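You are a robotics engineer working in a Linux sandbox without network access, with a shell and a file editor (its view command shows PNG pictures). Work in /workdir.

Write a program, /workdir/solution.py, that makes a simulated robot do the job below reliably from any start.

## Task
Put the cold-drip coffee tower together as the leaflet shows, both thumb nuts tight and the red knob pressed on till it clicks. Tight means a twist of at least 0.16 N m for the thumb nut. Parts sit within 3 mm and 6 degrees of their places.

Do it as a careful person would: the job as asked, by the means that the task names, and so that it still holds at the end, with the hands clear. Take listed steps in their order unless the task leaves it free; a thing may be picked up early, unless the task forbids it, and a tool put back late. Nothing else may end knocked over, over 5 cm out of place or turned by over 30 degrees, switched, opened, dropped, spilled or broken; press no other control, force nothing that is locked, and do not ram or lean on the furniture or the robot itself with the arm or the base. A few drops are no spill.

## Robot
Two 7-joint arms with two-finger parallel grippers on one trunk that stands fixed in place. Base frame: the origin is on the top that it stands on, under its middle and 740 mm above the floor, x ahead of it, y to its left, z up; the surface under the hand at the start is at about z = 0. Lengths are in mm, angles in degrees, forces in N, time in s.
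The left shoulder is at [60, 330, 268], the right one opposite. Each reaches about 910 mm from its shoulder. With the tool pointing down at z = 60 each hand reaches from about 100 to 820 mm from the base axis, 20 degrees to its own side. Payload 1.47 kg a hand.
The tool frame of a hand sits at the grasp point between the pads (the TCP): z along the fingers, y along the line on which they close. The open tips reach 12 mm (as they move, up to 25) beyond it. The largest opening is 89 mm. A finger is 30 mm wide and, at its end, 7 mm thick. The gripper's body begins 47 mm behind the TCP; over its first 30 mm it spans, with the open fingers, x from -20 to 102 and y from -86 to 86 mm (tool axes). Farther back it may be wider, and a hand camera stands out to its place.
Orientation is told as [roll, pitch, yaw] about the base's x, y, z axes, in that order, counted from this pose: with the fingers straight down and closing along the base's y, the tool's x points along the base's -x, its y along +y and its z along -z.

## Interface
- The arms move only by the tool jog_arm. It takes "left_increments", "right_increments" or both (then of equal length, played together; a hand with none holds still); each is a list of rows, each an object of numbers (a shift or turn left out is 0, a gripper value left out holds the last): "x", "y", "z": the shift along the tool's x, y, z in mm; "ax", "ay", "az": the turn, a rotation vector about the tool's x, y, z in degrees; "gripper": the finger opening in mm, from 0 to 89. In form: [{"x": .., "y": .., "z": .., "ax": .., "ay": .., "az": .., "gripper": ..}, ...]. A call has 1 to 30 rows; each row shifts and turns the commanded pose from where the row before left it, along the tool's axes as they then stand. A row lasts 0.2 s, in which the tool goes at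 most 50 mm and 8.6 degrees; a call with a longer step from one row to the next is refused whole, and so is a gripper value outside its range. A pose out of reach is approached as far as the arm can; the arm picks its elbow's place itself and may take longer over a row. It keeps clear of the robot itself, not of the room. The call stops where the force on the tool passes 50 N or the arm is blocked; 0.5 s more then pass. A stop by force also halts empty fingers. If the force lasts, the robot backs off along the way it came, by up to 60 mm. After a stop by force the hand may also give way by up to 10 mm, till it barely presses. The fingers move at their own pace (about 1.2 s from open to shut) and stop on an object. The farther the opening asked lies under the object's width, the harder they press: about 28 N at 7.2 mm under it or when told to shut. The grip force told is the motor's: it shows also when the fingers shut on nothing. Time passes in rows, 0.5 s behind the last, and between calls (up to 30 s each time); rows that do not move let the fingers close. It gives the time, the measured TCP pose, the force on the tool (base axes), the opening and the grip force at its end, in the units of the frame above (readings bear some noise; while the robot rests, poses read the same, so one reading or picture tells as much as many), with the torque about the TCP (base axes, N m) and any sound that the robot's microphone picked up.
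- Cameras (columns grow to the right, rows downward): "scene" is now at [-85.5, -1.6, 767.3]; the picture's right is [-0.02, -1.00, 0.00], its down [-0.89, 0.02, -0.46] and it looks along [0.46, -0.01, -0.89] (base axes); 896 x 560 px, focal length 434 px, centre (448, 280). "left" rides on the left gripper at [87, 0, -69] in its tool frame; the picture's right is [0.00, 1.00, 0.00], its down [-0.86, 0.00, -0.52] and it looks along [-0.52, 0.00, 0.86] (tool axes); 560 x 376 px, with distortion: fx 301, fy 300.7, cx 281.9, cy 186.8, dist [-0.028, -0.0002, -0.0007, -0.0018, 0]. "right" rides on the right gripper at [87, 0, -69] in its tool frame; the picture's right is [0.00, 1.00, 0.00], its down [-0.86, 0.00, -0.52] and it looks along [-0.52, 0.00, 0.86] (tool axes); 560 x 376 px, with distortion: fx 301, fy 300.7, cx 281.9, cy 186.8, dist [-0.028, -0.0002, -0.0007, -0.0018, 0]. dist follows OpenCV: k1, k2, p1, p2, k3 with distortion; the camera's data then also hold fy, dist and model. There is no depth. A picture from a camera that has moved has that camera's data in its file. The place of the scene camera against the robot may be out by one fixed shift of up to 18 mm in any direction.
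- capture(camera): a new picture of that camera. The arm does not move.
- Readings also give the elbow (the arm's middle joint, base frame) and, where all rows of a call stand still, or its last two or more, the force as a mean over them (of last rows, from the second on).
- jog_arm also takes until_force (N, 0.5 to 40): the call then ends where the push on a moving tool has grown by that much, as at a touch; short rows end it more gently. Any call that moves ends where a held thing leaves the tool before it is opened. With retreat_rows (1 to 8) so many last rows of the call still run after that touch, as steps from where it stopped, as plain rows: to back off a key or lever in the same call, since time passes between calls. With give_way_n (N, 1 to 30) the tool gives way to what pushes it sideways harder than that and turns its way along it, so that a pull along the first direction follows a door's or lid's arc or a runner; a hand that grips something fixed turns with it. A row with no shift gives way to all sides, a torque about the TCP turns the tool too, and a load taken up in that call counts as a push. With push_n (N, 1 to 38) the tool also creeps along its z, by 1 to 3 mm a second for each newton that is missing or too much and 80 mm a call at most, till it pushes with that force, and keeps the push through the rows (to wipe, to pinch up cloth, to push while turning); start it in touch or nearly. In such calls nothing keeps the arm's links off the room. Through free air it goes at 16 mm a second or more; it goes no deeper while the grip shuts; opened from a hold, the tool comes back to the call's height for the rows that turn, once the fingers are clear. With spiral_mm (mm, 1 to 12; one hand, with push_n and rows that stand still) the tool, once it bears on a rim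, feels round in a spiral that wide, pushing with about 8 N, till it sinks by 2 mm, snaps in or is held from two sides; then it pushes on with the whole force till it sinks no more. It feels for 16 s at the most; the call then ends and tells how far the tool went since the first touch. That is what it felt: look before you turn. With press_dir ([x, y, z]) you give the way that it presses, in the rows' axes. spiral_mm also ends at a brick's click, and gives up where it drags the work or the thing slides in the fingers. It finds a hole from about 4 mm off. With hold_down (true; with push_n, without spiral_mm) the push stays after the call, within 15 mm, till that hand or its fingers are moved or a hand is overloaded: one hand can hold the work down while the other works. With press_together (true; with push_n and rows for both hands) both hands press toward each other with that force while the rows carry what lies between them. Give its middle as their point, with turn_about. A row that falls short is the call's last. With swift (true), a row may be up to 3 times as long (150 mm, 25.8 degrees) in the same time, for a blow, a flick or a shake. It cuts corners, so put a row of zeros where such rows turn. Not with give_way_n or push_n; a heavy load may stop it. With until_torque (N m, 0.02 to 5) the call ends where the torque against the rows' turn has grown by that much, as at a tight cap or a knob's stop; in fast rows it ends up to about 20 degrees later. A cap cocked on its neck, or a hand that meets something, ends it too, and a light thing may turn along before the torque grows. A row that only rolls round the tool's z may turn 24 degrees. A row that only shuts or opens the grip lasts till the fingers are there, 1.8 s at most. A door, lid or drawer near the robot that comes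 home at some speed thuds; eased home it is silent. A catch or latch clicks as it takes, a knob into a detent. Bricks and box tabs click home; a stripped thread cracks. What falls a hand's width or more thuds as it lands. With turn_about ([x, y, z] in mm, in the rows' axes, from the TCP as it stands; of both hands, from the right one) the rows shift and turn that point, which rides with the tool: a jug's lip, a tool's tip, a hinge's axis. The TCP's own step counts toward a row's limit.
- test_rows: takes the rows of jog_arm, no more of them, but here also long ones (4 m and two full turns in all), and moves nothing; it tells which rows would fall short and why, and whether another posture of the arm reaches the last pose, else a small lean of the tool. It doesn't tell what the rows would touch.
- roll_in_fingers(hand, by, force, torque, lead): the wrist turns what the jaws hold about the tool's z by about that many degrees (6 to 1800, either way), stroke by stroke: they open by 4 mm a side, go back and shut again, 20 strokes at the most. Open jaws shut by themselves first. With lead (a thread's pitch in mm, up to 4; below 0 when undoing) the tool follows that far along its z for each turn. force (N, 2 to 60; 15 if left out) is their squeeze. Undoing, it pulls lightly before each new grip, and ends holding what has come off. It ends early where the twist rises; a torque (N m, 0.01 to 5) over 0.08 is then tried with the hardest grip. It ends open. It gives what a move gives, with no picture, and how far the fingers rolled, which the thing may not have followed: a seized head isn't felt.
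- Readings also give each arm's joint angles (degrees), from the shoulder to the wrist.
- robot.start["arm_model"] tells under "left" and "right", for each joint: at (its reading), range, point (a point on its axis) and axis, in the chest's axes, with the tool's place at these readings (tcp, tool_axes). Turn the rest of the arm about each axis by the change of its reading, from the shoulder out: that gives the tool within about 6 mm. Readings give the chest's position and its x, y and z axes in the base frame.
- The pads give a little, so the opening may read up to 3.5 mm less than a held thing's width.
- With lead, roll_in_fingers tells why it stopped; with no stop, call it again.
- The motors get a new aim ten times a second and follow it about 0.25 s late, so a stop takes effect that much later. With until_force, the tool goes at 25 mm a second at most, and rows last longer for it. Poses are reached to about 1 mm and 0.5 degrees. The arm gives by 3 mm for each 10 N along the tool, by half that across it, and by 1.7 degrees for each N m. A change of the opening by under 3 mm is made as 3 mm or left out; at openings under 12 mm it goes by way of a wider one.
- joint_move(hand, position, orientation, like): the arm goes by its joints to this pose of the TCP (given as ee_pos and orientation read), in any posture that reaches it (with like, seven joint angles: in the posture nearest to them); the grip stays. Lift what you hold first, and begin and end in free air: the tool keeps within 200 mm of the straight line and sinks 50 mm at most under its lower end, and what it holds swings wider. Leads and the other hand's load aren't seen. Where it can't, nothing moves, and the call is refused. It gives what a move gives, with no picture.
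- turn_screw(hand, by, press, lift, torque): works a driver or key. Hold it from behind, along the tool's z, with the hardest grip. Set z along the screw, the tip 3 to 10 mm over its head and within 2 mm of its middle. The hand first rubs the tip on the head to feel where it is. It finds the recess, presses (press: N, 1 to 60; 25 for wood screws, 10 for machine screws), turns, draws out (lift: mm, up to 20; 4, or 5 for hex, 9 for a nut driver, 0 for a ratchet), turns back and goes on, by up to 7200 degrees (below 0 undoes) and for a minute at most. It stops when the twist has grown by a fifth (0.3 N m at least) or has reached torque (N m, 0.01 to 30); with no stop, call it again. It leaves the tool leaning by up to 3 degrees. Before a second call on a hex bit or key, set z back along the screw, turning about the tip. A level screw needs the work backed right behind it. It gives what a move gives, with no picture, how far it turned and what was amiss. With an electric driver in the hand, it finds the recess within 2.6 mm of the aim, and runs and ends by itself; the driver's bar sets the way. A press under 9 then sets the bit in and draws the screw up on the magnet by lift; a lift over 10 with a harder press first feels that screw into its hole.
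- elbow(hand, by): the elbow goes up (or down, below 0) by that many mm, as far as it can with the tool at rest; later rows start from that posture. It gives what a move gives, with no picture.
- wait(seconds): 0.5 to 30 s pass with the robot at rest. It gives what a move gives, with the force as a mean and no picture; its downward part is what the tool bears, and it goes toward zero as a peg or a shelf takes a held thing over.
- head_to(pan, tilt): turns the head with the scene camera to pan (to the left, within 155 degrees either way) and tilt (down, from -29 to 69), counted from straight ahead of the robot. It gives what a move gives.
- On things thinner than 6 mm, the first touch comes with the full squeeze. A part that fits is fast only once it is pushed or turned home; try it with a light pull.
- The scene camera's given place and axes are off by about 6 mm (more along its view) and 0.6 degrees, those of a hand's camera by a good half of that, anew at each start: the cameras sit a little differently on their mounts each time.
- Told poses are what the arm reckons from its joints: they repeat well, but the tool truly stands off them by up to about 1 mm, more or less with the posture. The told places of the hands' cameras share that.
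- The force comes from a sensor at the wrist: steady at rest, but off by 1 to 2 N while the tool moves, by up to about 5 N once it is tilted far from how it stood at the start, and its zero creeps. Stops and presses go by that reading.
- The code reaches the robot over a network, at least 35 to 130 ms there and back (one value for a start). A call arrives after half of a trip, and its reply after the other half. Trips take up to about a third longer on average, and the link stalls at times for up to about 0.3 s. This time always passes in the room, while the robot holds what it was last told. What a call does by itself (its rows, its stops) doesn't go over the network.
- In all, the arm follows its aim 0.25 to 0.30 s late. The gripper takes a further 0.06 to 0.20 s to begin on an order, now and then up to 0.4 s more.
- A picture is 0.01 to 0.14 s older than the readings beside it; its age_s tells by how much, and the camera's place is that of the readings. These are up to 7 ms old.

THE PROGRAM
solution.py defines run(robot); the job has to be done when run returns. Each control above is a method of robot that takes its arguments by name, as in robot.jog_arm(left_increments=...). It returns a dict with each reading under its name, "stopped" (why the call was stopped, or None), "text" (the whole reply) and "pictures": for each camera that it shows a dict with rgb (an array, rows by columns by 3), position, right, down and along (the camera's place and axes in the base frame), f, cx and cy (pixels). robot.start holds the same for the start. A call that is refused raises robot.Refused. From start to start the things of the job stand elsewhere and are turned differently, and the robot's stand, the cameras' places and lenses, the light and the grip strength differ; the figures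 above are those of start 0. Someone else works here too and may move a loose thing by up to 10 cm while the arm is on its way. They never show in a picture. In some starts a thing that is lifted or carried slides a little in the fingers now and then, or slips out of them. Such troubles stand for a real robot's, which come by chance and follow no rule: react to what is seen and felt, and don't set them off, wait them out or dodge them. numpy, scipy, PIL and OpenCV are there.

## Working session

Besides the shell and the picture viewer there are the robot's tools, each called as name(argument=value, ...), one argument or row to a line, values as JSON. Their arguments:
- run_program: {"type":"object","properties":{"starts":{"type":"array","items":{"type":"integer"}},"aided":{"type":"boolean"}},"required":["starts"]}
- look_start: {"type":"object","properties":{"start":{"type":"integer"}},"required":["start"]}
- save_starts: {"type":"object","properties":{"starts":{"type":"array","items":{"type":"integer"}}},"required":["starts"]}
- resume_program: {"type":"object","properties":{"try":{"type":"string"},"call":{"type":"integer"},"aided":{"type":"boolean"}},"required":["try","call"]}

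Start 0 reads:
t: 0.0
left_ee_pos: [366.1, 138.2, 340.4]
left_orientation: [0.0, 0.0, 0.0]
left_force: [0.0, 0.0, 0.0]
left_wrist_torque: [0.0, 0.0, 0.0]
left_grip_width: 88.8
left_gripper_force: 0.1
left_joint angles: [61.3, -25.1, -22.9, 120.5, -9.6, 82.9, -138.5]
left_elbow: [38.9, 410.0, 554.2]
right_ee_pos: [363.4, -146.3, 357.4]
right_orientation: [0.1, -0.1, 0.0]
right_force: [0.0, 0.0, 0.0]
right_wrist_torque: [0.0, 0.0, 0.0]
right_grip_width: 88.8
right_gripper_force: 0.1
right_joint angles: [58.1, -25.7, -20.6, 118.6, -8.8, 85.7, -139.9]
right_elbow: [32.0, -409.9, 553.0]
chest position: [-0.0, -0.0, 267.8]
chest axes: [[1.0, -0.0002, 0.0], [0.0002, 1.0, 0.0], [0.0, 0.0, 1.0]]
head pan, tilt: [-1.3, 62.7]
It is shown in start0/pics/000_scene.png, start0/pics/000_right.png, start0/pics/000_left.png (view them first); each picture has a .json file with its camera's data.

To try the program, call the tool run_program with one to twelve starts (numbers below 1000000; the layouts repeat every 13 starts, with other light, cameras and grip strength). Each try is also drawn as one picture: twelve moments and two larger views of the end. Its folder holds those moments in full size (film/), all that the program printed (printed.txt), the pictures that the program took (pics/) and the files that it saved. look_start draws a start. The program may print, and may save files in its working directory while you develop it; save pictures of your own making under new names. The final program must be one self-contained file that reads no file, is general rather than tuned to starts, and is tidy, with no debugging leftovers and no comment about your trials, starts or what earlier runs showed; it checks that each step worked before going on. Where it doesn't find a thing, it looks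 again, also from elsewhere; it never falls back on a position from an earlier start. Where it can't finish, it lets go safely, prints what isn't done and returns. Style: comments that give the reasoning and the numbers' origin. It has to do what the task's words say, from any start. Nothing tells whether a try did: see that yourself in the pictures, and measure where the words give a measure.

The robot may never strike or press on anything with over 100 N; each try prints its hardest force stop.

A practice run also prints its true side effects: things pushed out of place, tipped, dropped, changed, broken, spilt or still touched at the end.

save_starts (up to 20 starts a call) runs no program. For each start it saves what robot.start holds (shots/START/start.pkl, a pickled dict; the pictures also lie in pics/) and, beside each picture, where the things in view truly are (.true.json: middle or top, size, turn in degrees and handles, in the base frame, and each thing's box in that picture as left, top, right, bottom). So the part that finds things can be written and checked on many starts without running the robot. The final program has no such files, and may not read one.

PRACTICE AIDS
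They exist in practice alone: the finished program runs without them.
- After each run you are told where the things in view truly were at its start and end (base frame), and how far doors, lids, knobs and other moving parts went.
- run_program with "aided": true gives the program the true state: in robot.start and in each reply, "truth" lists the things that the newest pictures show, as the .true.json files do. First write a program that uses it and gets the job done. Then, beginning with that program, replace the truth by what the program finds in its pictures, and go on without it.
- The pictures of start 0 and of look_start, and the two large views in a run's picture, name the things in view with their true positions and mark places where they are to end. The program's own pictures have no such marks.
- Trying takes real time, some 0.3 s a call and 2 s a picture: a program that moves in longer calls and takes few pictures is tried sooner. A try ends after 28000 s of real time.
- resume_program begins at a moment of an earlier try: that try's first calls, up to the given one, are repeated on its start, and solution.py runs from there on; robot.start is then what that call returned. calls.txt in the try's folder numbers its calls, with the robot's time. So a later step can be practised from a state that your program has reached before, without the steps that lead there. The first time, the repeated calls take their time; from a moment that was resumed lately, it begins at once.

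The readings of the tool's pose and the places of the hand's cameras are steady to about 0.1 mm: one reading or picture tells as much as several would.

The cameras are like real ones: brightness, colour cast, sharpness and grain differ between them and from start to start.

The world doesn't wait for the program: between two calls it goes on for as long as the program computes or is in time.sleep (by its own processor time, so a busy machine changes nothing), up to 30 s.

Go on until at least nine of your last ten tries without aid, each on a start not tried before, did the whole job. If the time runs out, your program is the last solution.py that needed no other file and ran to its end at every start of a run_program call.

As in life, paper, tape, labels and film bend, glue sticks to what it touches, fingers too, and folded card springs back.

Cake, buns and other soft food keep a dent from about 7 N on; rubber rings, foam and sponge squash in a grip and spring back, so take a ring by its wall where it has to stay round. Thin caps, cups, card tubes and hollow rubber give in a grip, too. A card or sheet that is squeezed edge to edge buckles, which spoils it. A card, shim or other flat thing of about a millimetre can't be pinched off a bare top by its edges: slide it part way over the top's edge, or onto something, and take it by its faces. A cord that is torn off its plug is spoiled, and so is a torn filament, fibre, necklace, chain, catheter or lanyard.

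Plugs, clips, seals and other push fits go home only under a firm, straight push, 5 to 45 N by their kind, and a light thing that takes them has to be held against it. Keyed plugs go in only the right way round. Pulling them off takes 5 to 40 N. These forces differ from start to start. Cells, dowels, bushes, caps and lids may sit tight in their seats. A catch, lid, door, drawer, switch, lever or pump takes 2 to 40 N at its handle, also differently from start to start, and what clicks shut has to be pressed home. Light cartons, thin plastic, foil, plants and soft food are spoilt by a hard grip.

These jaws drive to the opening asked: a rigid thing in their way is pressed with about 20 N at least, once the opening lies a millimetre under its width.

```bash
cd /workdir; ls -laR . | head -50; cat start0/pics/*.json; nproc; free -g; python3 -V
```

```text
.:
total 16
drwxr-xr-x  4 agent agent 4096 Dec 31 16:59 .
drwxr-xr-x 22 root  root  4096 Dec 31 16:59 ..
drwxr-xr-x  2 agent agent 4096 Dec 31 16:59 pics
drwxr-xr-x  3 agent agent 4096 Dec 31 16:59 start0

./pics:
total 8
drwxr-xr-x 2 agent agent 4096 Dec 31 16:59 .
drwxr-xr-x 4 agent agent 4096 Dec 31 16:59 ..

./start0:
total 12
drwxr-xr-x 3 agent agent 4096 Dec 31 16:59 .
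drwxr-xr-x 4 agent agent 4096 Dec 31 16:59 ..
drwxr-xr-x 2 agent agent 4096 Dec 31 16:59 pics

./start0/pics:
total 1248
drwxr-xr-x 2 agent agent   4096 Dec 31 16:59 .
drwxr-xr-x 3 agent agent   4096 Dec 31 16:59 ..
-rw-r--r-- 1 agent agent    272 Jan  1  1970 000_left.json
-rw-r--r-- 1 agent agent 325940 Jan  1  1970 000_left.png
-rw-r--r-- 1 agent agent    272 Jan  1  1970 000_right.json
-rw-r--r-- 1 agent agent 320729 Jan  1  1970 000_right.png
-rw-r--r-- 1 agent agent    195 Jan  1  1970 000_scene.json
-rw-r--r-- 1 agent agent 603185 Jan  1  1970 000_scene.png
{"position": [279.3, 139.0, 410.7], "right": [0.0004, 1.0, 0.0006], "down": [0.8562, -0.0006, 0.5166], "along": [0.5166, 0.0003, -0.8562], "f": 301.0, "cx": 281.9, "cy": 186.8, "fy": 300.7, "dist": [-0.028, -0.0002, -0.0007, -0.0018, 0], "model": "radial", "age_s": 0.049}{"position": [275.9, -147.0, 426.5], "right": [0.0002, 1.0, 0.001], "down": [0.8557, -0.0007, 0.5175], "along": [0.5175, 0.0007, -0.8557], "f": 301.0, "cx": 281.9, "cy": 186.8, "fy": 300.7, "dist": [-0.028, -0.0002, -0.0007, -0.0018, 0], "model": "radial", "age_s": 0.036}{"position": [-85.5, -1.6, 767.3], "right": [-0.0221, -0.9998, 0.0], "down": [-0.8881, 0.0196, -0.4592], "along": [0.4591, -0.0101, -0.8883], "f": 434.3, "cx": 448.0, "cy": 280.0, "age_s": 0.021}2
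               total        used        free      shared  buff/cache   available
Mem:               3           0           3           0           0           3
Swap:              0           0           0
Python 3.13.15
```

View /workdir/start0/pics/000_scene.png

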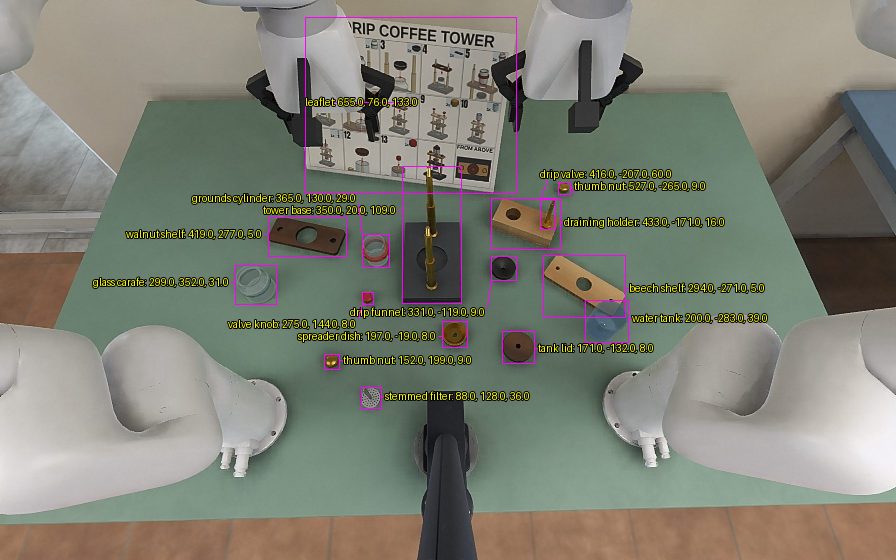

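View /workdir/start0/pics/000_right.png

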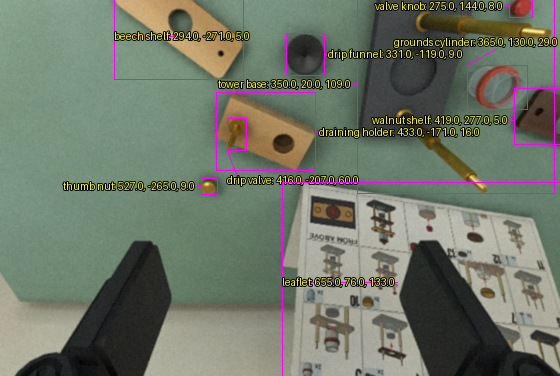

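View /workdir/start0/pics/000_left.png

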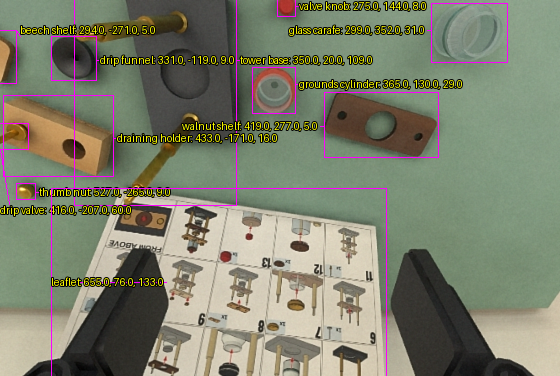

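save_starts(
  starts=[0,1,2,3,4,5,6,7,8,9,10,11,12],
)

```text
shots/0: start.pkl, pics/000_scene.true.json, pics/000_right.true.json, pics/000_left.true.json
shots/1: start.pkl, pics/000_scene.true.json, pics/000_right.true.json, pics/000_left.true.json
shots/2: start.pkl, pics/000_scene.true.json, pics/000_right.true.json, pics/000_left.true.json
shots/3: start.pkl, pics/000_scene.true.json, pics/000_right.true.json, pics/000_left.true.json
shots/4: start.pkl, pics/000_scene.true.json, pics/000_right.true.json, pics/000_left.true.json
shots/5: start.pkl, pics/000_scene.true.json, pics/000_right.true.json, pics/000_left.true.json
shots/6: start.pkl, pics/000_scene.true.json, pics/000_right.true.json, pics/000_left.true.json
shots/7: start.pkl, pics/000_scene.true.json, pics/000_right.true.json, pics/000_left.true.json
shots/8: start.pkl, pics/000_scene.true.json, pics/000_right.true.json, pics/000_left.true.json
shots/9: start.pkl, pics/000_scene.true.json, pics/000_right.true.json, pics/000_left.true.json
shots/10: start.pkl, pics/000_scene.true.json, pics/000_right.true.json, pics/000_left.true.json
shots/11: start.pkl, pics/000_scene.true.json, pics/000_right.true.json, pics/000_left.true.json
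shots/12: start.pkl, pics/000_scene.true.json, pics/000_right.true.json, pics/000_left.true.json
```

look_start(
  start=1,
)

```text
t: 0.0
left_ee_pos: [421.3, 191.6, 265.8]
left_orientation: [0.0, 0.0, 0.0]
left_force: [0.0, 0.0, 0.0]
left_wrist_torque: [0.0, 0.0, 0.0]
left_grip_width: 88.9
left_gripper_force: 0.0
left_joint angles: [38.3, -17.9, -15.4, 128.2, -5.0, 69.1, -154.6]
left_elbow: [35.9, 367.1, 562.1]
right_ee_pos: [375.2, -112.2, 351.8]
right_orientation: [0.0, 0.0, 0.0]
right_force: [0.0, 0.0, 0.0]
right_wrist_torque: [0.0, 0.0, 0.0]
right_grip_width: 88.9
right_gripper_force: 0.1
right_joint angles: [48.6, -18.7, -11.5, 115.1, -3.7, 83.3, -141.8]
right_elbow: [38.0, -371.1, 561.9]
chest position: [-0.2, -0.0, 268.1]
chest axes: [[1.0, 0.0, 0.0], [0.0, 1.0, 0.0], [0.0, 0.0, 1.0]]
head pan, tilt: [-2.9, 64.2]
pictures: runs/002_start1/pics/000_scene.png, runs/002_start1/pics/000_right.png, runs/002_start1/pics/000_left.png
```

```bash
cd /workdir; cat shots/0/pics/000_scene.true.json; echo; python3 -c "
import pickle
d=pickle.load(open('shots/0/start.pkl','rb'))
for k,v in d.items():
    if k=='pictures':
        for c,p in v.items(): print(c,{a:(b.shape if a=='rgb' else b) for a,b in p.items()})
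    else: print(k,':',v)
"; pip list 2>/dev/null; which gcc g++ cc clang
```

```text
{"time_s": 0.0, "things": [{"name": "tower base", "centre": [350.0, 20.0, 109.0], "size": [170.0, 110.0, 217.0], "yaw": -1.0, "tilt": 0, "foot_top_z": [0.0, 217.0], "box": [402, 166, 461, 303]}, {"name": "glass carafe", "centre": [299.0, 352.0, 31.0], "size": [58.0, 58.0, 62.0], "yaw": 104.0, "tilt": 0, "foot_top_z": [0.0, 62.0], "box": [235, 265, 276, 304]}, {"name": "drip funnel", "centre": [331.0, -119.0, 9.0], "size": [48.0, 48.0, 17.0], "yaw": -163.0, "tilt": 0, "foot_top_z": [0.0, 17.0], "box": [491, 256, 516, 280]}, {"name": "walnut shelf", "centre": [419.0, 277.0, 5.0], "size": [150.0, 58.0, 10.0], "yaw": -105.0, "tilt": 0, "foot_top_z": [0.0, 10.0], "box": [268, 217, 346, 256]}, {"name": "grounds cylinder", "centre": [365.0, 130.0, 29.0], "size": [52.0, 52.0, 58.0], "yaw": -6.0, "tilt": 0, "foot_top_z": [0.0, 58.0], "box": [362, 234, 389, 267]}, {"name": "stemmed filter", "centre": [88.0, 128.0, 36.0], "size": [34.0, 34.0, 72.0], "yaw": -76.0, "tilt": 0, "foot_top_z": [0.0, 72.0], "box": [361, 387, 381, 408]}, {"name": "spreader dish", "centre": [197.0, -19.0, 8.0], "size": [46.0, 46.0, 15.0], "yaw": -46.0, "tilt": 0, "foot_top_z": [0.0, 15.0], "box": [442, 321, 467, 347]}, {"name": "beech shelf", "centre": [294.0, -271.0, 5.0], "size": [150.0, 58.0, 10.0], "yaw": -128.0, "tilt": 0, "foot_top_z": [0.0, 10.0], "box": [543, 255, 625, 317]}, {"name": "water tank", "centre": [200.0, -283.0, 39.0], "size": [56.0, 56.0, 78.0], "yaw": -125.0, "tilt": 0, "foot_top_z": [0.0, 78.0], "box": [585, 300, 628, 342]}, {"name": "drip valve", "centre": [416.0, -207.0, 60.0], "size": [24.0, 24.0, 108.0], "yaw": -115.0, "tilt": 0, "foot_top_z": [6.0, 114.0], "box": [540, 199, 555, 229]}, {"name":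 "tank lid", "centre": [171.0, -132.0, 8.0], "size": [56.0, 56.0, 15.0], "yaw": 64.0, "tilt": 0, "foot_top_z": [0.0, 15.0], "box": [502, 331, 534, 363]}, {"name": "thumb nut", "centre": [152.0, 199.0, 9.0], "size": [24.0, 24.0, 18.0], "yaw": 23.0, "tilt": 0, "foot_top_z": [0.0, 18.0], "box": [324, 354, 339, 369]}, {"name": "thumb nut", "centre": [527.0, -265.0, 9.0], "size": [24.0, 24.0, 18.0], "yaw": -122.0, "tilt": 0, "foot_top_z": [0.0, 18.0], "box": [558, 182, 570, 194]}, {"name": "valve knob", "centre": [275.0, 144.0, 8.0], "size": [20.0, 20.0, 16.0], "yaw": -122.0, "tilt": 0, "foot_top_z": [0.0, 16.0], "box": [362, 292, 373, 304]}, {"name": "draining holder", "centre": [433.0, -171.0, 16.0], "size": [124.0, 60.0, 32.0], "yaw": -115.0, "tilt": 0, "foot_top_z": [0.0, 32.0], "box": [491, 198, 560, 249]}, {"name": "leaflet", "centre": [655.0, 76.0, 133.0], "size": [420.0, 193.0, 265.0], "yaw": -100.0, "tilt": 0, "foot_top_z": [0.0, 265.0], "box": [305, 17, 516, 193]}]}
stopped : None
text : t: 0.0
left_ee_pos: [366.1, 138.2, 340.4]
left_orientation: [0.0, 0.0, 0.0]
left_force: [0.0, 0.0, 0.0]
left_wrist_torque: [0.0, 0.0, 0.0]
left_grip_width: 88.8
left_gripper_force: 0.1
left_joint angles: [61.3, -25.1, -22.9, 120.5, -9.6, 82.9, -138.5]
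left_elbow: [38.9, 410.0, 554.2]
right_ee_pos: [363.4, -146.3, 357.4]
right_orientation: [0.1, -0.1, 0.0]
right_force: [0.0, 0.0, 0.0]
right_wrist_torque: [0.0, 0.0, 0.0]
right_grip_width: 88.8
right_gripper_force: 0.1
right_joint angles: [58.1, -25.7, -20.6, 118.6, -8.8, 85.7, -139.9]
right_elbow: [32.0, -409.9, 553.0]
chest position: [-0.0, -0.0, 267.8]
chest axes: [[1.0, -0.0002, 0.0], [0.0002, 1.0, 0.0], [0.0, 0.0, 1.0]]
head pan, tilt: [-1.3, 62.7]
t : 0.0
left_ee_pos : [366.1, 138.2, 340.4]
left_orientation : [0.0, 0.0, 0.0]
left_force : [0.0, 0.0, 0.0]
left_wrist_torque : [0.0, 0.0, 0.0]
left_grip_width : 88.8
left_gripper_force : 0.1
left_joint angles : [61.3, -25.1, -22.9, 120.5, -9.6, 82.9, -138.5]
left_elbow : [38.9, 410.0, 554.2]
right_ee_pos : [363.4, -146.3, 357.4]
right_orientation : [0.1, -0.1, 0.0]
right_force : [0.0, 0.0, 0.0]
right_wrist_torque : [0.0, 0.0, 0.0]
right_grip_width : 88.8
right_gripper_force : 0.1
right_joint angles : [58.1, -25.7, -20.6, 118.6, -8.8, 85.7, -139.9]
right_elbow : [32.0, -409.9, 553.0]
chest position : [-0.0, -0.0, 267.8]
chest axes : [[1.0, -0.0002, 0.0], [0.0002, 1.0, 0.0], [0.0, 0.0, 1.0]]
head pan, tilt : [-1.3, 62.7]
scene {'position': array([-85.5,  -1.6, 767.3]), 'right': array([-0.0221, -0.9998,  0.    ]), 'down': array([-0.8881,  0.0196, -0.4592]), 'along': array([ 0.4591, -0.0101, -0.8883]), 'f': 434.3, 'cx': 448.0, 'cy': 280.0, 'age_s': 0.021, 'rgb': (560, 896, 3)}
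right {'position': array([ 275.9, -147. ,  426.5]), 'right': array([2.e-04, 1.e+00, 1.e-03]), 'down': array([ 8.557e-01, -7.000e-04,  5.175e-01]), 'along': array([ 5.175e-01,  7.000e-04, -8.557e-01]), 'f': 301.0, 'cx': 281.9, 'cy': 186.8, 'fy': 300.7, 'dist': array([-0.028 , -0.0002, -0.0007, -0.0018,  0.    ]), 'model': 'radial', 'age_s': 0.036, 'rgb': (376, 560, 3)}
left {'position': array([279.3, 139. , 410.7]), 'right': array([4.e-04, 1.e+00, 6.e-04]), 'down': array([ 8.562e-01, -6.000e-04,  5.166e-01]), 'along': array([ 5.166e-01,  3.000e-04, -8.562e-01]), 'f': 301.0, 'cx': 281.9, 'cy': 186.8, 'fy': 300.7, 'dist': array([-0.028 , -0.0002, -0.0007, -0.0018,  0.    ]), 'model': 'radial', 'age_s': 0.049, 'rgb': (376, 560, 3)}
arm_model : {'left': {'at': [61.31, -25.11, -22.94, 120.55, -9.61, 82.92, -138.48], 'range': [[-175.0, 175.0], [-116.0, 118.0], [-175.0, 175.0], [-3.0, 181.0], [-175.0, 175.0], [-95.0, 178.0], [-175.0, 175.0]], 'point': [[60.0, 330.0, 0.0], [60.0, 330.0, 0.0], [0.3, 439.1, 265.4], [39.3, 410.5, 285.9], [309.3, 188.5, 319.3], [309.3, 188.5, 319.3], [366.2, 138.2, 222.3]], 'axis': [[0.0, 0.0, -1.0], [0.8772, 0.4801, 0.0], [0.2037, -0.3722, -0.9055], [0.6384, 0.7517, -0.1654], [-0.7428, 0.658, 0.1237], [0.6631, 0.7485, 0.0003], [0.0002, -0.0006, 1.0]], 'slides': [False, False, False, False, False, False, False], 'tcp': [366.2, 138.3, 72.5], 'tool_axes': [[-1.0, 0.0004, 0.0002], [0.0004, 1.0, 0.0006], [-0.0002, 0.0006, -1.0]]}, 'right': {'at': [58.13, -25.74, -20.56, 118.6, -8.78, 85.66, -139.88], 'range': [[-175.0, 175.0], [-116.0, 118.0], [-175.0, 175.0], [-3.0, 181.0], [-175.0, 175.0], [-95.0, 178.0], [-175.0, 175.0]], 'point': [[60.0, -330.0, 0.0], [60.0, -330.0, 0.0], [-7.2, -438.1, 264.0], [31.8, -410.2, 285.3], [305.0, -195.5, 336.3], [305.0, -195.5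, 336.3], [363.2, -146.4, 239.4]], 'axis': [[0.0, 0.0, 1.0], [-0.8492, 0.528, 0.0], [-0.2293, -0.3688, 0.9008], [-0.6281, 0.7631, 0.1525], [0.7626, 0.6426, -0.0742], [-0.6443, 0.7648, 0.0002], [0.0009, 0.0011, -1.0]], 'slides': [False, False, False, False, False, False, False], 'tcp': [363.4, -146.3, 89.6], 'tool_axes': [[-1.0, 0.0002, -0.0009], [0.0002, 1.0, 0.0011], [0.0009, 0.0011, -1.0]]}}which: no gcc in (/usr/local/sbin:/usr/local/bin:/usr/sbin:/usr/bin:/sbin:/bin)
which: no g++ in (/usr/local/sbin:/usr/local/bin:/usr/sbin:/usr/bin:/sbin:/bin)
which: no cc in (/usr/local/sbin:/usr/local/bin:/usr/sbin:/usr/bin:/sbin:/bin)
which: no clang in (/usr/local/sbin:/usr/local/bin:/usr/sbin:/usr/bin:/sbin:/bin)
```

View /workdir/runs/002_start1/pics/000_scene.png

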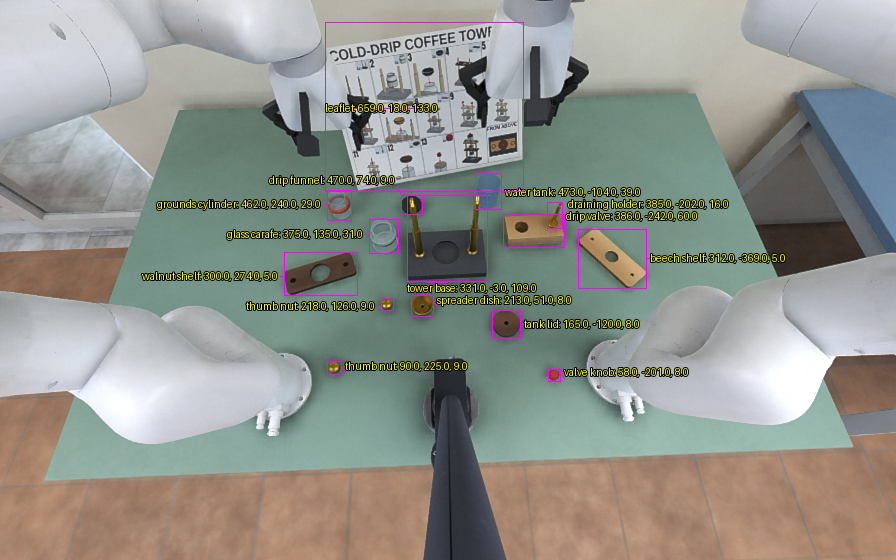

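```bash
cd /workdir; python3 - <<'E'
import json,glob
for s in range(13):
    th={}
    for c in ['scene','left','right']:
        d=json.load(open(f'shots/{s}/pics/000_{c}.true.json'))
        for t in d['things']:
            k=(t['name'],tuple(t['centre']))
            th.setdefault(k,[t,[]])[1].append(c[0])
    print('---',s)
    for k,(t,cs) in sorted(th.items()):
        print('  %-18s'%t['name'],t['centre'],t['size'],t['yaw'],t['tilt'],t['foot_top_z'],''.join(cs), {a:b for a,b in t.items() if a not in ('name','centre','size','yaw','tilt','foot_top_z','box')} or '')
E
python3 -c "
import cv2,numpy,scipy,PIL;print(cv2.__version__,numpy.__version__,scipy.__version__,PIL.__version__)
import importlib
for m in ['matplotlib','sklearn','torch','skimage','numba','mujoco']:
    print(m, importlib.util.find_spec(m) is not None)
"
```

```text
--- 0
  beech shelf        [294.0, -271.0, 5.0] [150.0, 58.0, 10.0] -128.0 0 [0.0, 10.0] slr 
  draining holder    [433.0, -171.0, 16.0] [124.0, 60.0, 32.0] -115.0 0 [0.0, 32.0] slr 
  drip funnel        [331.0, -119.0, 9.0] [48.0, 48.0, 17.0] -163.0 0 [0.0, 17.0] slr 
  drip valve         [416.0, -207.0, 60.0] [24.0, 24.0, 108.0] -115.0 0 [6.0, 114.0] slr 
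  glass carafe       [299.0, 352.0, 31.0] [58.0, 58.0, 62.0] 104.0 0 [0.0, 62.0] slr 
  grounds cylinder   [365.0, 130.0, 29.0] [52.0, 52.0, 58.0] -6.0 0 [0.0, 58.0] slr 
  leaflet            [655.0, 76.0, 133.0] [420.0, 193.0, 265.0] -100.0 0 [0.0, 265.0] slr 
  spreader dish      [197.0, -19.0, 8.0] [46.0, 46.0, 15.0] -46.0 0 [0.0, 15.0] slr 
  stemmed filter     [88.0, 128.0, 36.0] [34.0, 34.0, 72.0] -76.0 0 [0.0, 72.0] slr 
  tank lid           [171.0, -132.0, 8.0] [56.0, 56.0, 15.0] 64.0 0 [0.0, 15.0] slr 
  thumb nut          [152.0, 199.0, 9.0] [24.0, 24.0, 18.0] 23.0 0 [0.0, 18.0] slr 
  thumb nut          [527.0, -265.0, 9.0] [24.0, 24.0, 18.0] -122.0 0 [0.0, 18.0] slr 
  tower base         [350.0, 20.0, 109.0] [170.0, 110.0, 217.0] -1.0 0 [0.0, 217.0] slr 
  valve knob         [275.0, 144.0, 8.0] [20.0, 20.0, 16.0] -122.0 0 [0.0, 16.0] slr 
  walnut shelf       [419.0, 277.0, 5.0] [150.0, 58.0, 10.0] -105.0 0 [0.0, 10.0] slr 
  water tank         [200.0, -283.0, 39.0] [56.0, 56.0, 78.0] -125.0 0 [0.0, 78.0] slr 
--- 1
  beech shelf        [312.0, -369.0, 5.0] [150.0, 58.0, 10.0] -144.0 0 [0.0, 10.0] slr 
  draining holder    [385.0, -202.0, 16.0] [124.0, 60.0, 32.0] -88.0 0 [0.0, 32.0] slr 
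  drip funnel        [470.0, 74.0, 9.0] [48.0, 48.0, 17.0] 78.0 0 [0.0, 17.0] slr 
  drip valve         [386.0, -242.0, 60.0] [24.0, 24.0, 108.0] -88.0 0 [6.0, 114.0] slr 
  glass carafe       [375.0, 135.0, 31.0] [58.0, 58.0, 62.0] -95.0 0 [0.0, 62.0] slr 
  grounds cylinder   [462.0, 240.0, 29.0] [52.0, 52.0, 58.0] -66.0 0 [0.0, 58.0] slr 
  leaflet            [659.0, 18.0, 133.0] [420.0, 193.0, 265.0] -79.0 0 [0.0, 265.0] slr 
  spreader dish      [213.0, 51.0, 8.0] [46.0, 46.0, 15.0] 176.0 0 [0.0, 15.0] slr 
  tank lid           [165.0, -120.0, 8.0] [56.0, 56.0, 15.0] 94.0 0 [0.0, 15.0] slr 
  thumb nut          [90.0, 225.0, 9.0] [24.0, 24.0, 18.0] 78.0 0 [0.0, 18.0] slr 
  thumb nut          [218.0, 126.0, 9.0] [24.0, 24.0, 18.0] 28.0 0 [0.0, 18.0] slr 
  tower base         [331.0, -3.0, 109.0] [170.0, 110.0, 217.0] -89.0 0 [0.0, 217.0] slr 
  valve knob         [58.0, -201.0, 8.0] [20.0, 20.0, 16.0] 75.0 0 [0.0, 16.0] slr 
  walnut shelf       [300.0, 274.0, 5.0] [150.0, 58.0, 10.0] 107.0 0 [0.0, 10.0] slr 
  water tank         [473.0, -104.0, 39.0] [56.0, 56.0, 78.0] -95.0 0 [0.0, 78.0] slr 
--- 2
  beech shelf        [288.0, -239.0, 5.0] [150.0, 58.0, 10.0] -101.0 0 [0.0, 10.0] slr 
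  draining holder    [381.0, -248.0, 16.0] [124.0, 60.0, 32.0] -89.0 0 [0.0, 32.0] slr 
  drip funnel        [350.0, 250.0, 9.0] [48.0, 48.0, 17.0] -114.0 0 [0.0, 17.0] slr 
  drip valve         [382.0, -288.0, 60.0] [24.0, 24.0, 108.0] -89.0 0 [6.0, 114.0] slr 
  glass carafe       [382.0, 110.0, 31.0] [58.0, 58.0, 62.0] 47.0 0 [0.0, 62.0] slr 
  grounds cylinder   [155.0, 163.0, 29.0] [52.0, 52.0, 58.0] 25.0 0 [0.0, 58.0] slr 
  leaflet            [619.0, -145.0, 133.0] [420.0, 193.0, 265.0] -85.0 0 [0.0, 265.0] slr 
  spreader dish      [77.0, -85.0, 8.0] [46.0, 46.0, 15.0] 74.0 0 [0.0, 15.0] slr 
  stemmed filter     [235.0, 158.0, 36.0] [34.0, 34.0, 72.0] -159.0 0 [0.0, 72.0] slr 
  tank lid           [126.0, -209.0, 8.0] [56.0, 56.0, 15.0] 131.0 0 [0.0, 15.0] slr 
  thumb nut          [235.0, -370.0, 9.0] [24.0, 24.0, 18.0] -43.0 0 [0.0, 18.0] slr 
  thumb nut          [436.0, -104.0, 9.0] [24.0, 24.0, 18.0] -25.0 0 [0.0, 18.0] slr 
  tower base         [290.0, -49.0, 109.0] [170.0, 110.0, 217.0] -78.0 0 [0.0, 217.0] slr 
  valve knob         [428.0, -153.0, 8.0] [20.0, 20.0, 16.0] -4.0 0 [0.0, 16.0] slr 
  walnut shelf       [517.0, 233.0, 5.0] [150.0, 58.0, 10.0] 141.0 0 [0.0, 10.0] slr 
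  water tank         [239.0, -224.0, 39.0] [56.0, 56.0, 78.0] 38.0 0 [0.0, 78.0] slr 
--- 3
  beech shelf        [492.0, -144.0, 5.0] [150.0, 58.0, 10.0] -161.0 0 [0.0, 10.0] slr 
  draining holder    [675.0, 140.0, 16.0] [124.0, 60.0, 32.0] -5.0 0 [0.0, 32.0] slr 
  drip funnel        [625.0, -135.0, 9.0] [48.0, 48.0, 17.0] 82.0 0 [0.0, 17.0] slr 
  drip valve         [714.0, 137.0, 60.0] [24.0, 24.0, 108.0] -5.0 0 [6.0, 114.0] slr 
  glass carafe       [317.0, 186.0, 31.0] [58.0, 58.0, 62.0] -153.0 0 [0.0, 62.0] slr 
  grounds cylinder   [151.0, 60.0, 29.0] [52.0, 52.0, 58.0] -113.0 0 [0.0, 58.0] slr 
  leaflet            [431.0, 357.0, 133.0] [420.0, 193.0, 265.0] -3.0 0 [0.0, 265.0] slr 
  spreader dish      [257.0, 96.0, 8.0] [46.0, 46.0, 15.0] 149.0 0 [0.0, 15.0] slr 
  stemmed filter     [278.0, -247.0, 36.0] [34.0, 34.0, 72.0] 18.0 0 [0.0, 72.0] slr 
  tank lid           [715.0, -79.0, 8.0] [56.0, 56.0, 15.0] 116.0 0 [0.0, 15.0] slr 
  thumb nut          [294.0, -113.0, 9.0] [24.0, 24.0, 18.0] -120.0 0 [0.0, 18.0] slr 
  thumb nut          [631.0, 6.0, 9.0] [24.0, 24.0, 18.0] -94.0 0 [0.0, 18.0] slr 
  tower base         [500.0, 71.0, 109.0] [170.0, 110.0, 217.0] 55.0 0 [0.0, 217.0] slr 
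  valve knob         [618.0, -78.0, 8.0] [20.0, 20.0, 16.0] 83.0 0 [0.0, 16.0] slr 
  walnut shelf       [265.0, -24.0, 5.0] [150.0, 58.0, 10.0] -3.0 0 [0.0, 10.0] slr 
  water tank         [777.0, 20.0, 39.0] [56.0, 56.0, 78.0] 75.0 0 [0.0, 78.0] slr 
--- 4
  beech shelf        [194.0, -142.0, 5.0] [150.0, 58.0, 10.0] -173.0 0 [0.0, 10.0] slr 
  draining holder    [333.0, -130.0, 16.0] [124.0, 60.0, 32.0] -90.0 0 [0.0, 32.0] slr 
  drip funnel        [385.0, 87.0, 9.0] [48.0, 48.0, 17.0] -88.0 0 [0.0, 17.0] slr 
  drip valve         [334.0, -170.0, 60.0] [24.0, 24.0, 108.0] -90.0 0 [6.0, 114.0] slr 
  glass carafe       [299.0, 416.0, 31.0] [58.0, 58.0, 62.0] -19.0 0 [0.0, 62.0] slr 
  grounds cylinder   [248.0, -28.0, 29.0] [52.0, 52.0, 58.0] -25.0 0 [0.0, 58.0] slr 
  leaflet            [602.0, -49.0, 133.0] [420.0, 193.0, 265.0] -82.0 0 [0.0, 265.0] slr 
  spreader dish      [39.0, -117.0, 8.0] [46.0, 46.0, 15.0] 175.0 0 [0.0, 15.0] slr 
  stemmed filter     [406.0, 279.0, 36.0] [34.0, 34.0, 72.0] -65.0 0 [0.0, 72.0] slr 
  tank lid           [248.0, -238.0, 8.0] [56.0, 56.0, 15.0] -175.0 0 [0.0, 15.0] slr 
  thumb nut          [165.0, 252.0, 9.0] [24.0, 24.0, 18.0] -124.0 0 [0.0, 18.0] slr 
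  thumb nut          [402.0, -71.0, 9.0] [24.0, 24.0, 18.0] 7.0 0 [0.0, 18.0] slr 
  tower base         [220.0, 86.0, 109.0] [170.0, 110.0, 217.0] -6.0 0 [0.0, 217.0] slr 
  valve knob         [161.0, -23.0, 8.0] [20.0, 20.0, 16.0] -106.0 0 [0.0, 16.0] slr 
  walnut shelf       [247.0, 260.0, 5.0] [150.0, 58.0, 10.0] -86.0 0 [0.0, 10.0] slr 
  water tank         [227.0, -116.0, 49.0] [56.0, 56.0, 78.0] 71.0 0 [10.0, 88.0] slr 
--- 5
  beech shelf        [287.0, -55.0, 5.0] [150.0, 58.0, 10.0] -78.0 0 [0.0, 10.0] slr 
  draining holder    [389.0, 10.0, 16.0] [124.0, 60.0, 32.0] -92.0 0 [0.0, 32.0] slr 
  drip funnel        [225.0, 271.0, 9.0] [48.0, 48.0, 17.0] 179.0 0 [0.0, 17.0] slr 
  drip valve         [388.0, -30.0, 60.0] [24.0, 24.0, 108.0] -92.0 0 [6.0, 114.0] slr 
  grounds cylinder   [489.0, 489.0, 29.0] [52.0, 52.0, 58.0] -30.0 0 [0.0, 58.0] slr 
  leaflet            [659.0, 146.0, 133.0] [420.0, 193.0, 265.0] -82.0 0 [0.0, 265.0] slr 
  spreader dish      [288.0, 372.0, 8.0] [46.0, 46.0, 15.0] -132.0 0 [0.0, 15.0] slr 
  stemmed filter     [370.0, 462.0, 36.0] [34.0, 34.0, 72.0] -168.0 0 [0.0, 72.0] slr 
  tank lid           [134.0, -65.0, 8.0] [56.0, 56.0, 15.0] -25.0 0 [0.0, 15.0] slr 
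  thumb nut          [147.0, 233.0, 9.0] [24.0, 24.0, 18.0] -125.0 0 [0.0, 18.0] slr 
  thumb nut          [459.0, 97.0, 9.0] [24.0, 24.0, 18.0] 6.0 0 [0.0, 18.0] slr 
  tower base         [340.0, 189.0, 109.0] [170.0, 110.0, 217.0] -88.0 0 [0.0, 217.0] slr 
  valve knob         [57.0, 129.0, 8.0] [20.0, 20.0, 16.0] -98.0 0 [0.0, 16.0] slr 
  walnut shelf       [464.0, 215.0, 5.0] [150.0, 58.0, 10.0] 104.0 0 [0.0, 10.0] slr 
  water tank         [364.0, 364.0, 39.0] [56.0, 56.0, 78.0] -112.0 0 [0.0, 78.0] slr 
--- 6
  beech shelf        [302.0, -237.0, 5.0] [150.0, 58.0, 10.0] -88.0 0 [0.0, 10.0] slr 
  draining holder    [380.0, -231.0, 16.0] [124.0, 60.0, 32.0] -89.0 0 [0.0, 32.0] slr 
  drip funnel        [179.0, -4.0, 9.0] [48.0, 48.0, 17.0] 138.0 0 [0.0, 17.0] slr 
  drip valve         [380.0, -271.0, 60.0] [24.0, 24.0, 108.0] -89.0 0 [6.0, 114.0] slr 
  glass carafe       [148.0, 113.0, 31.0] [58.0, 58.0, 62.0] 1.0 0 [0.0, 62.0] slr 
  grounds cylinder   [427.0, 65.0, 29.0] [52.0, 52.0, 58.0] -97.0 0 [0.0, 58.0] slr 
  leaflet            [645.0, -101.0, 133.0] [420.0, 193.0, 265.0] -83.0 0 [0.0, 265.0] slr 
  spreader dish      [478.0, -41.0, 8.0] [46.0, 46.0, 15.0] 97.0 0 [0.0, 15.0] slr 
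  stemmed filter     [295.0, 274.0, 36.0] [34.0, 34.0, 72.0] -32.0 0 [0.0, 72.0] slr 
  tank lid           [190.0, -352.0, 8.0] [56.0, 56.0, 15.0] -164.0 0 [0.0, 15.0] slr 
  thumb nut          [180.0, -227.0, 9.0] [24.0, 24.0, 18.0] 125.0 0 [0.0, 18.0] slr 
  thumb nut          [347.0, -361.0, 9.0] [24.0, 24.0, 18.0] -74.0 0 [0.0, 18.0] slr 
  tower base         [324.0, -57.0, 109.0] [170.0, 110.0, 217.0] -90.0 0 [0.0, 217.0] slr 
  valve knob         [57.0, -76.0, 8.0] [20.0, 20.0, 16.0] -73.0 0 [0.0, 16.0] slr 
  walnut shelf       [463.0, 201.0, 5.0] [150.0, 58.0, 10.0] -104.0 0 [0.0, 10.0] slr 
  water tank         [461.0, -186.0, 39.0] [56.0, 56.0, 78.0] 159.0 0 [0.0, 78.0] slr 
--- 7
  beech shelf        [210.0, -237.0, 5.0] [150.0, 58.0, 10.0] -34.0 0 [0.0, 10.0] slr 
  draining holder    [372.0, -138.0, 16.0] [124.0, 60.0, 32.0] -95.0 0 [0.0, 32.0] slr 
  drip funnel        [376.0, 380.0, 9.0] [48.0, 48.0, 17.0] 98.0 0 [0.0, 17.0] slr 
  drip valve         [368.0, -178.0, 60.0] [24.0, 24.0, 108.0] -95.0 0 [6.0, 114.0] slr 
  glass carafe       [412.0, 215.0, 31.0] [58.0, 58.0, 62.0] -36.0 0 [0.0, 62.0] slr 
  grounds cylinder   [216.0, 259.0, 29.0] [52.0, 52.0, 58.0] 172.0 0 [0.0, 58.0] slr 
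  leaflet            [637.0, 37.0, 133.0] [420.0, 193.0, 265.0] -97.0 0 [0.0, 265.0] slr 
  spreader dish      [67.0, 80.0, 8.0] [46.0, 46.0, 15.0] 32.0 0 [0.0, 15.0] slr 
  stemmed filter     [453.0, 351.0, 36.0] [34.0, 34.0, 72.0] 80.0 0 [0.0, 72.0] slr 
  tank lid           [458.0, 20.0, 8.0] [56.0, 56.0, 15.0] -92.0 0 [0.0, 15.0] slr 
  thumb nut          [197.0, 10.0, 9.0] [24.0, 24.0, 18.0] 165.0 0 [0.0, 18.0] slr 
  thumb nut          [244.0, -75.0, 9.0] [24.0, 24.0, 18.0] 31.0 0 [0.0, 18.0] slr 
  tower base         [325.0, 50.0, 109.0] [170.0, 110.0, 217.0] -90.0 0 [0.0, 217.0] slr 
  walnut shelf       [295.0, 249.0, 5.0] [150.0, 58.0, 10.0] -90.0 0 [0.0, 10.0] slr 
  water tank         [174.0, 100.0, 39.0] [56.0, 56.0, 78.0] 136.0 0 [0.0, 78.0] slr 
--- 8
  beech shelf        [287.0, -189.0, 5.0] [150.0, 58.0, 10.0] 104.0 0 [0.0, 10.0] slr 
  draining holder    [392.0, -169.0, 16.0] [124.0, 60.0, 32.0] -91.0 0 [0.0, 32.0] slr 
  drip funnel        [209.0, 115.0, 9.0] [48.0, 48.0, 17.0] -105.0 0 [0.0, 17.0] slr 
  drip valve         [391.0, -209.0, 60.0] [24.0, 24.0, 108.0] -91.0 0 [6.0, 114.0] slr 
  glass carafe       [452.0, 232.0, 31.0] [58.0, 58.0, 62.0] 10.0 0 [0.0, 62.0] slr 
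  grounds cylinder   [462.0, 16.0, 29.0] [52.0, 52.0, 58.0] -2.0 0 [0.0, 58.0] slr 
  leaflet            [638.0, 45.0, 133.0] [420.0, 193.0, 265.0] -95.0 0 [0.0, 265.0] slr 
  spreader dish      [133.0, 15.0, 8.0] [46.0, 46.0, 15.0] 138.0 0 [0.0, 15.0] slr 
  stemmed filter     [352.0, 183.0, 36.0] [34.0, 34.0, 72.0] -5.0 0 [0.0, 72.0] slr 
  tank lid           [145.0, -73.0, 8.0] [56.0, 56.0, 15.0] 5.0 0 [0.0, 15.0] slr 
  thumb nut          [43.0, 161.0, 9.0] [24.0, 24.0, 18.0] 80.0 0 [0.0, 18.0] slr 
  thumb nut          [140.0, 101.0, 9.0] [24.0, 24.0, 18.0] -16.0 0 [0.0, 18.0] slr 
  tower base         [317.0, 15.0, 109.0] [170.0, 110.0, 217.0] -91.0 0 [0.0, 217.0] slr 
  valve knob         [452.0, 114.0, 8.0] [20.0, 20.0, 16.0] 11.0 0 [0.0, 16.0] slr 
  walnut shelf       [200.0, 277.0, 5.0] [150.0, 58.0, 10.0] -89.0 0 [0.0, 10.0] slr 
  water tank         [457.0, -287.0, 39.0] [56.0, 56.0, 78.0] -118.0 0 [0.0, 78.0] slr 
--- 9
  beech shelf        [271.0, -192.0, 5.0] [150.0, 58.0, 10.0] -105.0 0 [0.0, 10.0] slr 
  draining holder    [427.0, -195.0, 16.0] [124.0, 60.0, 32.0] -81.0 0 [0.0, 32.0] slr 
  drip funnel        [115.0, -44.0, 9.0] [48.0, 48.0, 17.0] 168.0 0 [0.0, 17.0] slr 
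  drip valve         [433.0, -235.0, 60.0] [24.0, 24.0, 108.0] -81.0 0 [6.0, 114.0] slr 
  glass carafe       [443.0, 50.0, 31.0] [58.0, 58.0, 62.0] 20.0 0 [0.0, 62.0] slr 
  grounds cylinder   [440.0, 208.0, 29.0] [52.0, 52.0, 58.0] -143.0 0 [0.0, 58.0] slr 
  leaflet            [639.0, 82.0, 133.0] [420.0, 193.0, 265.0] -95.0 0 [0.0, 265.0] slr 
  spreader dish      [124.0, 68.0, 8.0] [46.0, 46.0, 15.0] -1.0 0 [0.0, 15.0] slr 
  tank lid           [105.0, -147.0, 8.0] [56.0, 56.0, 15.0] -138.0 0 [0.0, 15.0] slr 
  thumb nut          [117.0, 122.0, 9.0] [24.0, 24.0, 18.0] 9.0 0 [0.0, 18.0] slr 
  thumb nut          [351.0, -323.0, 9.0] [24.0, 24.0, 18.0] -159.0 0 [0.0, 18.0] slr 
  tower base         [290.0, 0.0, 109.0] [170.0, 110.0, 217.0] -76.0 0 [0.0, 217.0] slr 
  valve knob         [397.0, -49.0, 8.0] [20.0, 20.0, 16.0] 158.0 0 [0.0, 16.0] slr 
  walnut shelf       [315.0, 269.0, 5.0] [150.0, 58.0, 10.0] 77.0 0 [0.0, 10.0] slr 
  water tank         [121.0, -200.0, 39.0] [56.0, 56.0, 78.0] 113.0 0 [0.0, 78.0] slr 
--- 10
  beech shelf        [249.0, -128.0, 5.0] [150.0, 58.0, 10.0] -98.0 0 [0.0, 10.0] slr 
  draining holder    [421.0, -95.0, 16.0] [124.0, 60.0, 32.0] -102.0 0 [0.0, 32.0] slr 
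  drip funnel        [155.0, 105.0, 9.0] [48.0, 48.0, 17.0] -149.0 0 [0.0, 17.0] slr 
  drip valve         [412.0, -135.0, 60.0] [24.0, 24.0, 108.0] -102.0 0 [6.0, 114.0] slr 
  glass carafe       [323.0, 482.0, 31.0] [58.0, 58.0, 62.0] -22.0 0 [0.0, 62.0] slr 
  grounds cylinder   [451.0, 147.0, 29.0] [52.0, 52.0, 58.0] 108.0 0 [0.0, 58.0] slr 
  leaflet            [658.0, 75.0, 133.0] [420.0, 193.0, 265.0] -87.0 0 [0.0, 265.0] slr 
  spreader dish      [425.0, 309.0, 8.0] [46.0, 46.0, 15.0] 102.0 0 [0.0, 15.0] slr 
  stemmed filter     [48.0, 242.0, 36.0] [34.0, 34.0, 72.0] 155.0 0 [0.0, 72.0] slr 
  tank lid           [112.0, -92.0, 8.0] [56.0, 56.0, 15.0] -116.0 0 [0.0, 15.0] slr 
  thumb nut          [412.0, -218.0, 9.0] [24.0, 24.0, 18.0] -68.0 0 [0.0, 18.0] slr 
  thumb nut          [454.0, 75.0, 9.0] [24.0, 24.0, 18.0] 53.0 0 [0.0, 18.0] slr 
  tower base         [321.0, 93.0, 109.0] [170.0, 110.0, 217.0] -86.0 0 [0.0, 217.0] slr 
  valve knob         [207.0, 42.0, 8.0] [20.0, 20.0, 16.0] -62.0 0 [0.0, 16.0] slr 
  walnut shelf       [218.0, 290.0, 5.0] [150.0, 58.0, 10.0] 120.0 0 [0.0, 10.0] slr 
  water tank         [259.0, -85.0, 49.0] [56.0, 56.0, 78.0] -33.0 0 [10.0, 88.0] slr 
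--- 11
  beech shelf        [225.0, -14.0, 5.0] [150.0, 58.0, 10.0] -97.0 0 [0.0, 10.0] slr 
  draining holder    [393.0, -26.0, 16.0] [124.0, 60.0, 32.0] -99.0 0 [0.0, 32.0] slr 
  drip funnel        [133.0, 83.0, 9.0] [48.0, 48.0, 17.0] 35.0 0 [0.0, 17.0] slr 
  drip valve         [387.0, -66.0, 60.0] [24.0, 24.0, 108.0] -99.0 0 [6.0, 114.0] slr 
  grounds cylinder   [195.0, 274.0, 29.0] [52.0, 52.0, 58.0] -172.0 0 [0.0, 58.0] slr 
  leaflet            [652.0, 15.0, 133.0] [420.0, 193.0, 265.0] -100.0 0 [0.0, 265.0] slr 
  spreader dish      [57.0, 173.0, 8.0] [46.0, 46.0, 15.0] -71.0 0 [0.0, 15.0] slr 
  stemmed filter     [373.0, 302.0, 36.0] [34.0, 34.0, 72.0] 96.0 0 [0.0, 72.0] slr 
  tank lid           [209.0, -148.0, 8.0] [56.0, 56.0, 15.0] -4.0 0 [0.0, 15.0] slr 
  thumb nut          [313.0, 30.0, 9.0] [24.0, 24.0, 18.0] -103.0 0 [0.0, 18.0] slr 
  thumb nut          [353.0, -158.0, 9.0] [24.0, 24.0, 18.0] -19.0 0 [0.0, 18.0] slr 
  tower base         [338.0, 185.0, 109.0] [170.0, 110.0, 217.0] -10.0 0 [0.0, 217.0] slr 
  valve knob         [397.0, -121.0, 8.0] [20.0, 20.0, 16.0] 153.0 0 [0.0, 16.0] slr 
  walnut shelf       [462.0, 403.0, 5.0] [150.0, 58.0, 10.0] 174.0 0 [0.0, 10.0] slr 
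  water tank         [125.0, -157.0, 39.0] [56.0, 56.0, 78.0] 83.0 0 [0.0, 78.0] slr 
--- 12
  beech shelf        [319.0, -185.0, 5.0] [150.0, 58.0, 10.0] -90.0 0 [0.0, 10.0] slr 
  draining holder    [437.0, -214.0, 16.0] [124.0, 60.0, 32.0] -71.0 0 [0.0, 32.0] slr 
  drip funnel        [239.0, -221.0, 9.0] [48.0, 48.0, 17.0] 37.0 0 [0.0, 17.0] slr 
  drip valve         [450.0, -252.0, 60.0] [24.0, 24.0, 108.0] -71.0 0 [6.0, 114.0] slr 
  glass carafe       [143.0, 216.0, 31.0] [58.0, 58.0, 62.0] 101.0 0 [0.0, 62.0] slr 
  grounds cylinder   [353.0, 301.0, 29.0] [52.0, 52.0, 58.0] -95.0 0 [0.0, 58.0] slr 
  leaflet            [630.0, 30.0, 133.0] [420.0, 193.0, 265.0] -95.0 0 [0.0, 265.0] slr 
  spreader dish      [330.0, 206.0, 8.0] [46.0, 46.0, 15.0] -160.0 0 [0.0, 15.0] slr 
  stemmed filter     [240.0, 201.0, 36.0] [34.0, 34.0, 72.0] 149.0 0 [0.0, 72.0] slr 
  tank lid           [131.0, -67.0, 8.0] [56.0, 56.0, 15.0] 48.0 0 [0.0, 15.0] slr 
  thumb nut          [458.0, -16.0, 9.0] [24.0, 24.0, 18.0] 82.0 0 [0.0, 18.0] slr 
  thumb nut          [481.0, 33.0, 9.0] [24.0, 24.0, 18.0] -140.0 0 [0.0, 18.0] slr 
  tower base         [310.0, 3.0, 109.0] [170.0, 110.0, 217.0] 152.0 0 [0.0, 217.0] slr 
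  valve knob         [191.0, -300.0, 8.0] [20.0, 20.0, 16.0] -88.0 0 [0.0, 16.0] slr 
  walnut shelf       [467.0, 147.0, 5.0] [150.0, 58.0, 10.0] 91.0 0 [0.0, 10.0] slr 
  water tank         [157.0, 37.0, 39.0] [56.0, 56.0, 78.0] 80.0 0 [0.0, 78.0] slr 
4.12.0 2.3.5 1.16.1 12.3.0
matplotlib False
sklearn False
torch False
skimage False
numba False
mujoco True
```

```bash
cd /workdir; mkdir -p tmp; python3 - <<'E'
import cv2,numpy as np,pickle
ims=[]
for s in range(13):
    d=pickle.load(open(f'shots/{s}/start.pkl','rb'))
    im=d['pictures']['scene']['rgb'][:,:,::-1].copy()
    cv2.putText(im,str(s),(10,40),0,1.2,(0,0,255),2)
    ims.append(im)
ims.append(ims[0]*0);ims.append(ims[0]*0);ims.append(ims[0]*0)
for k in range(4):
    a=ims[4*k:4*k+4]
    cv2.imwrite(f'tmp/sheet{k}.png',np.vstack([np.hstack(a[:2]),np.hstack(a[2:])]))
E
```

```text
(no output)
```

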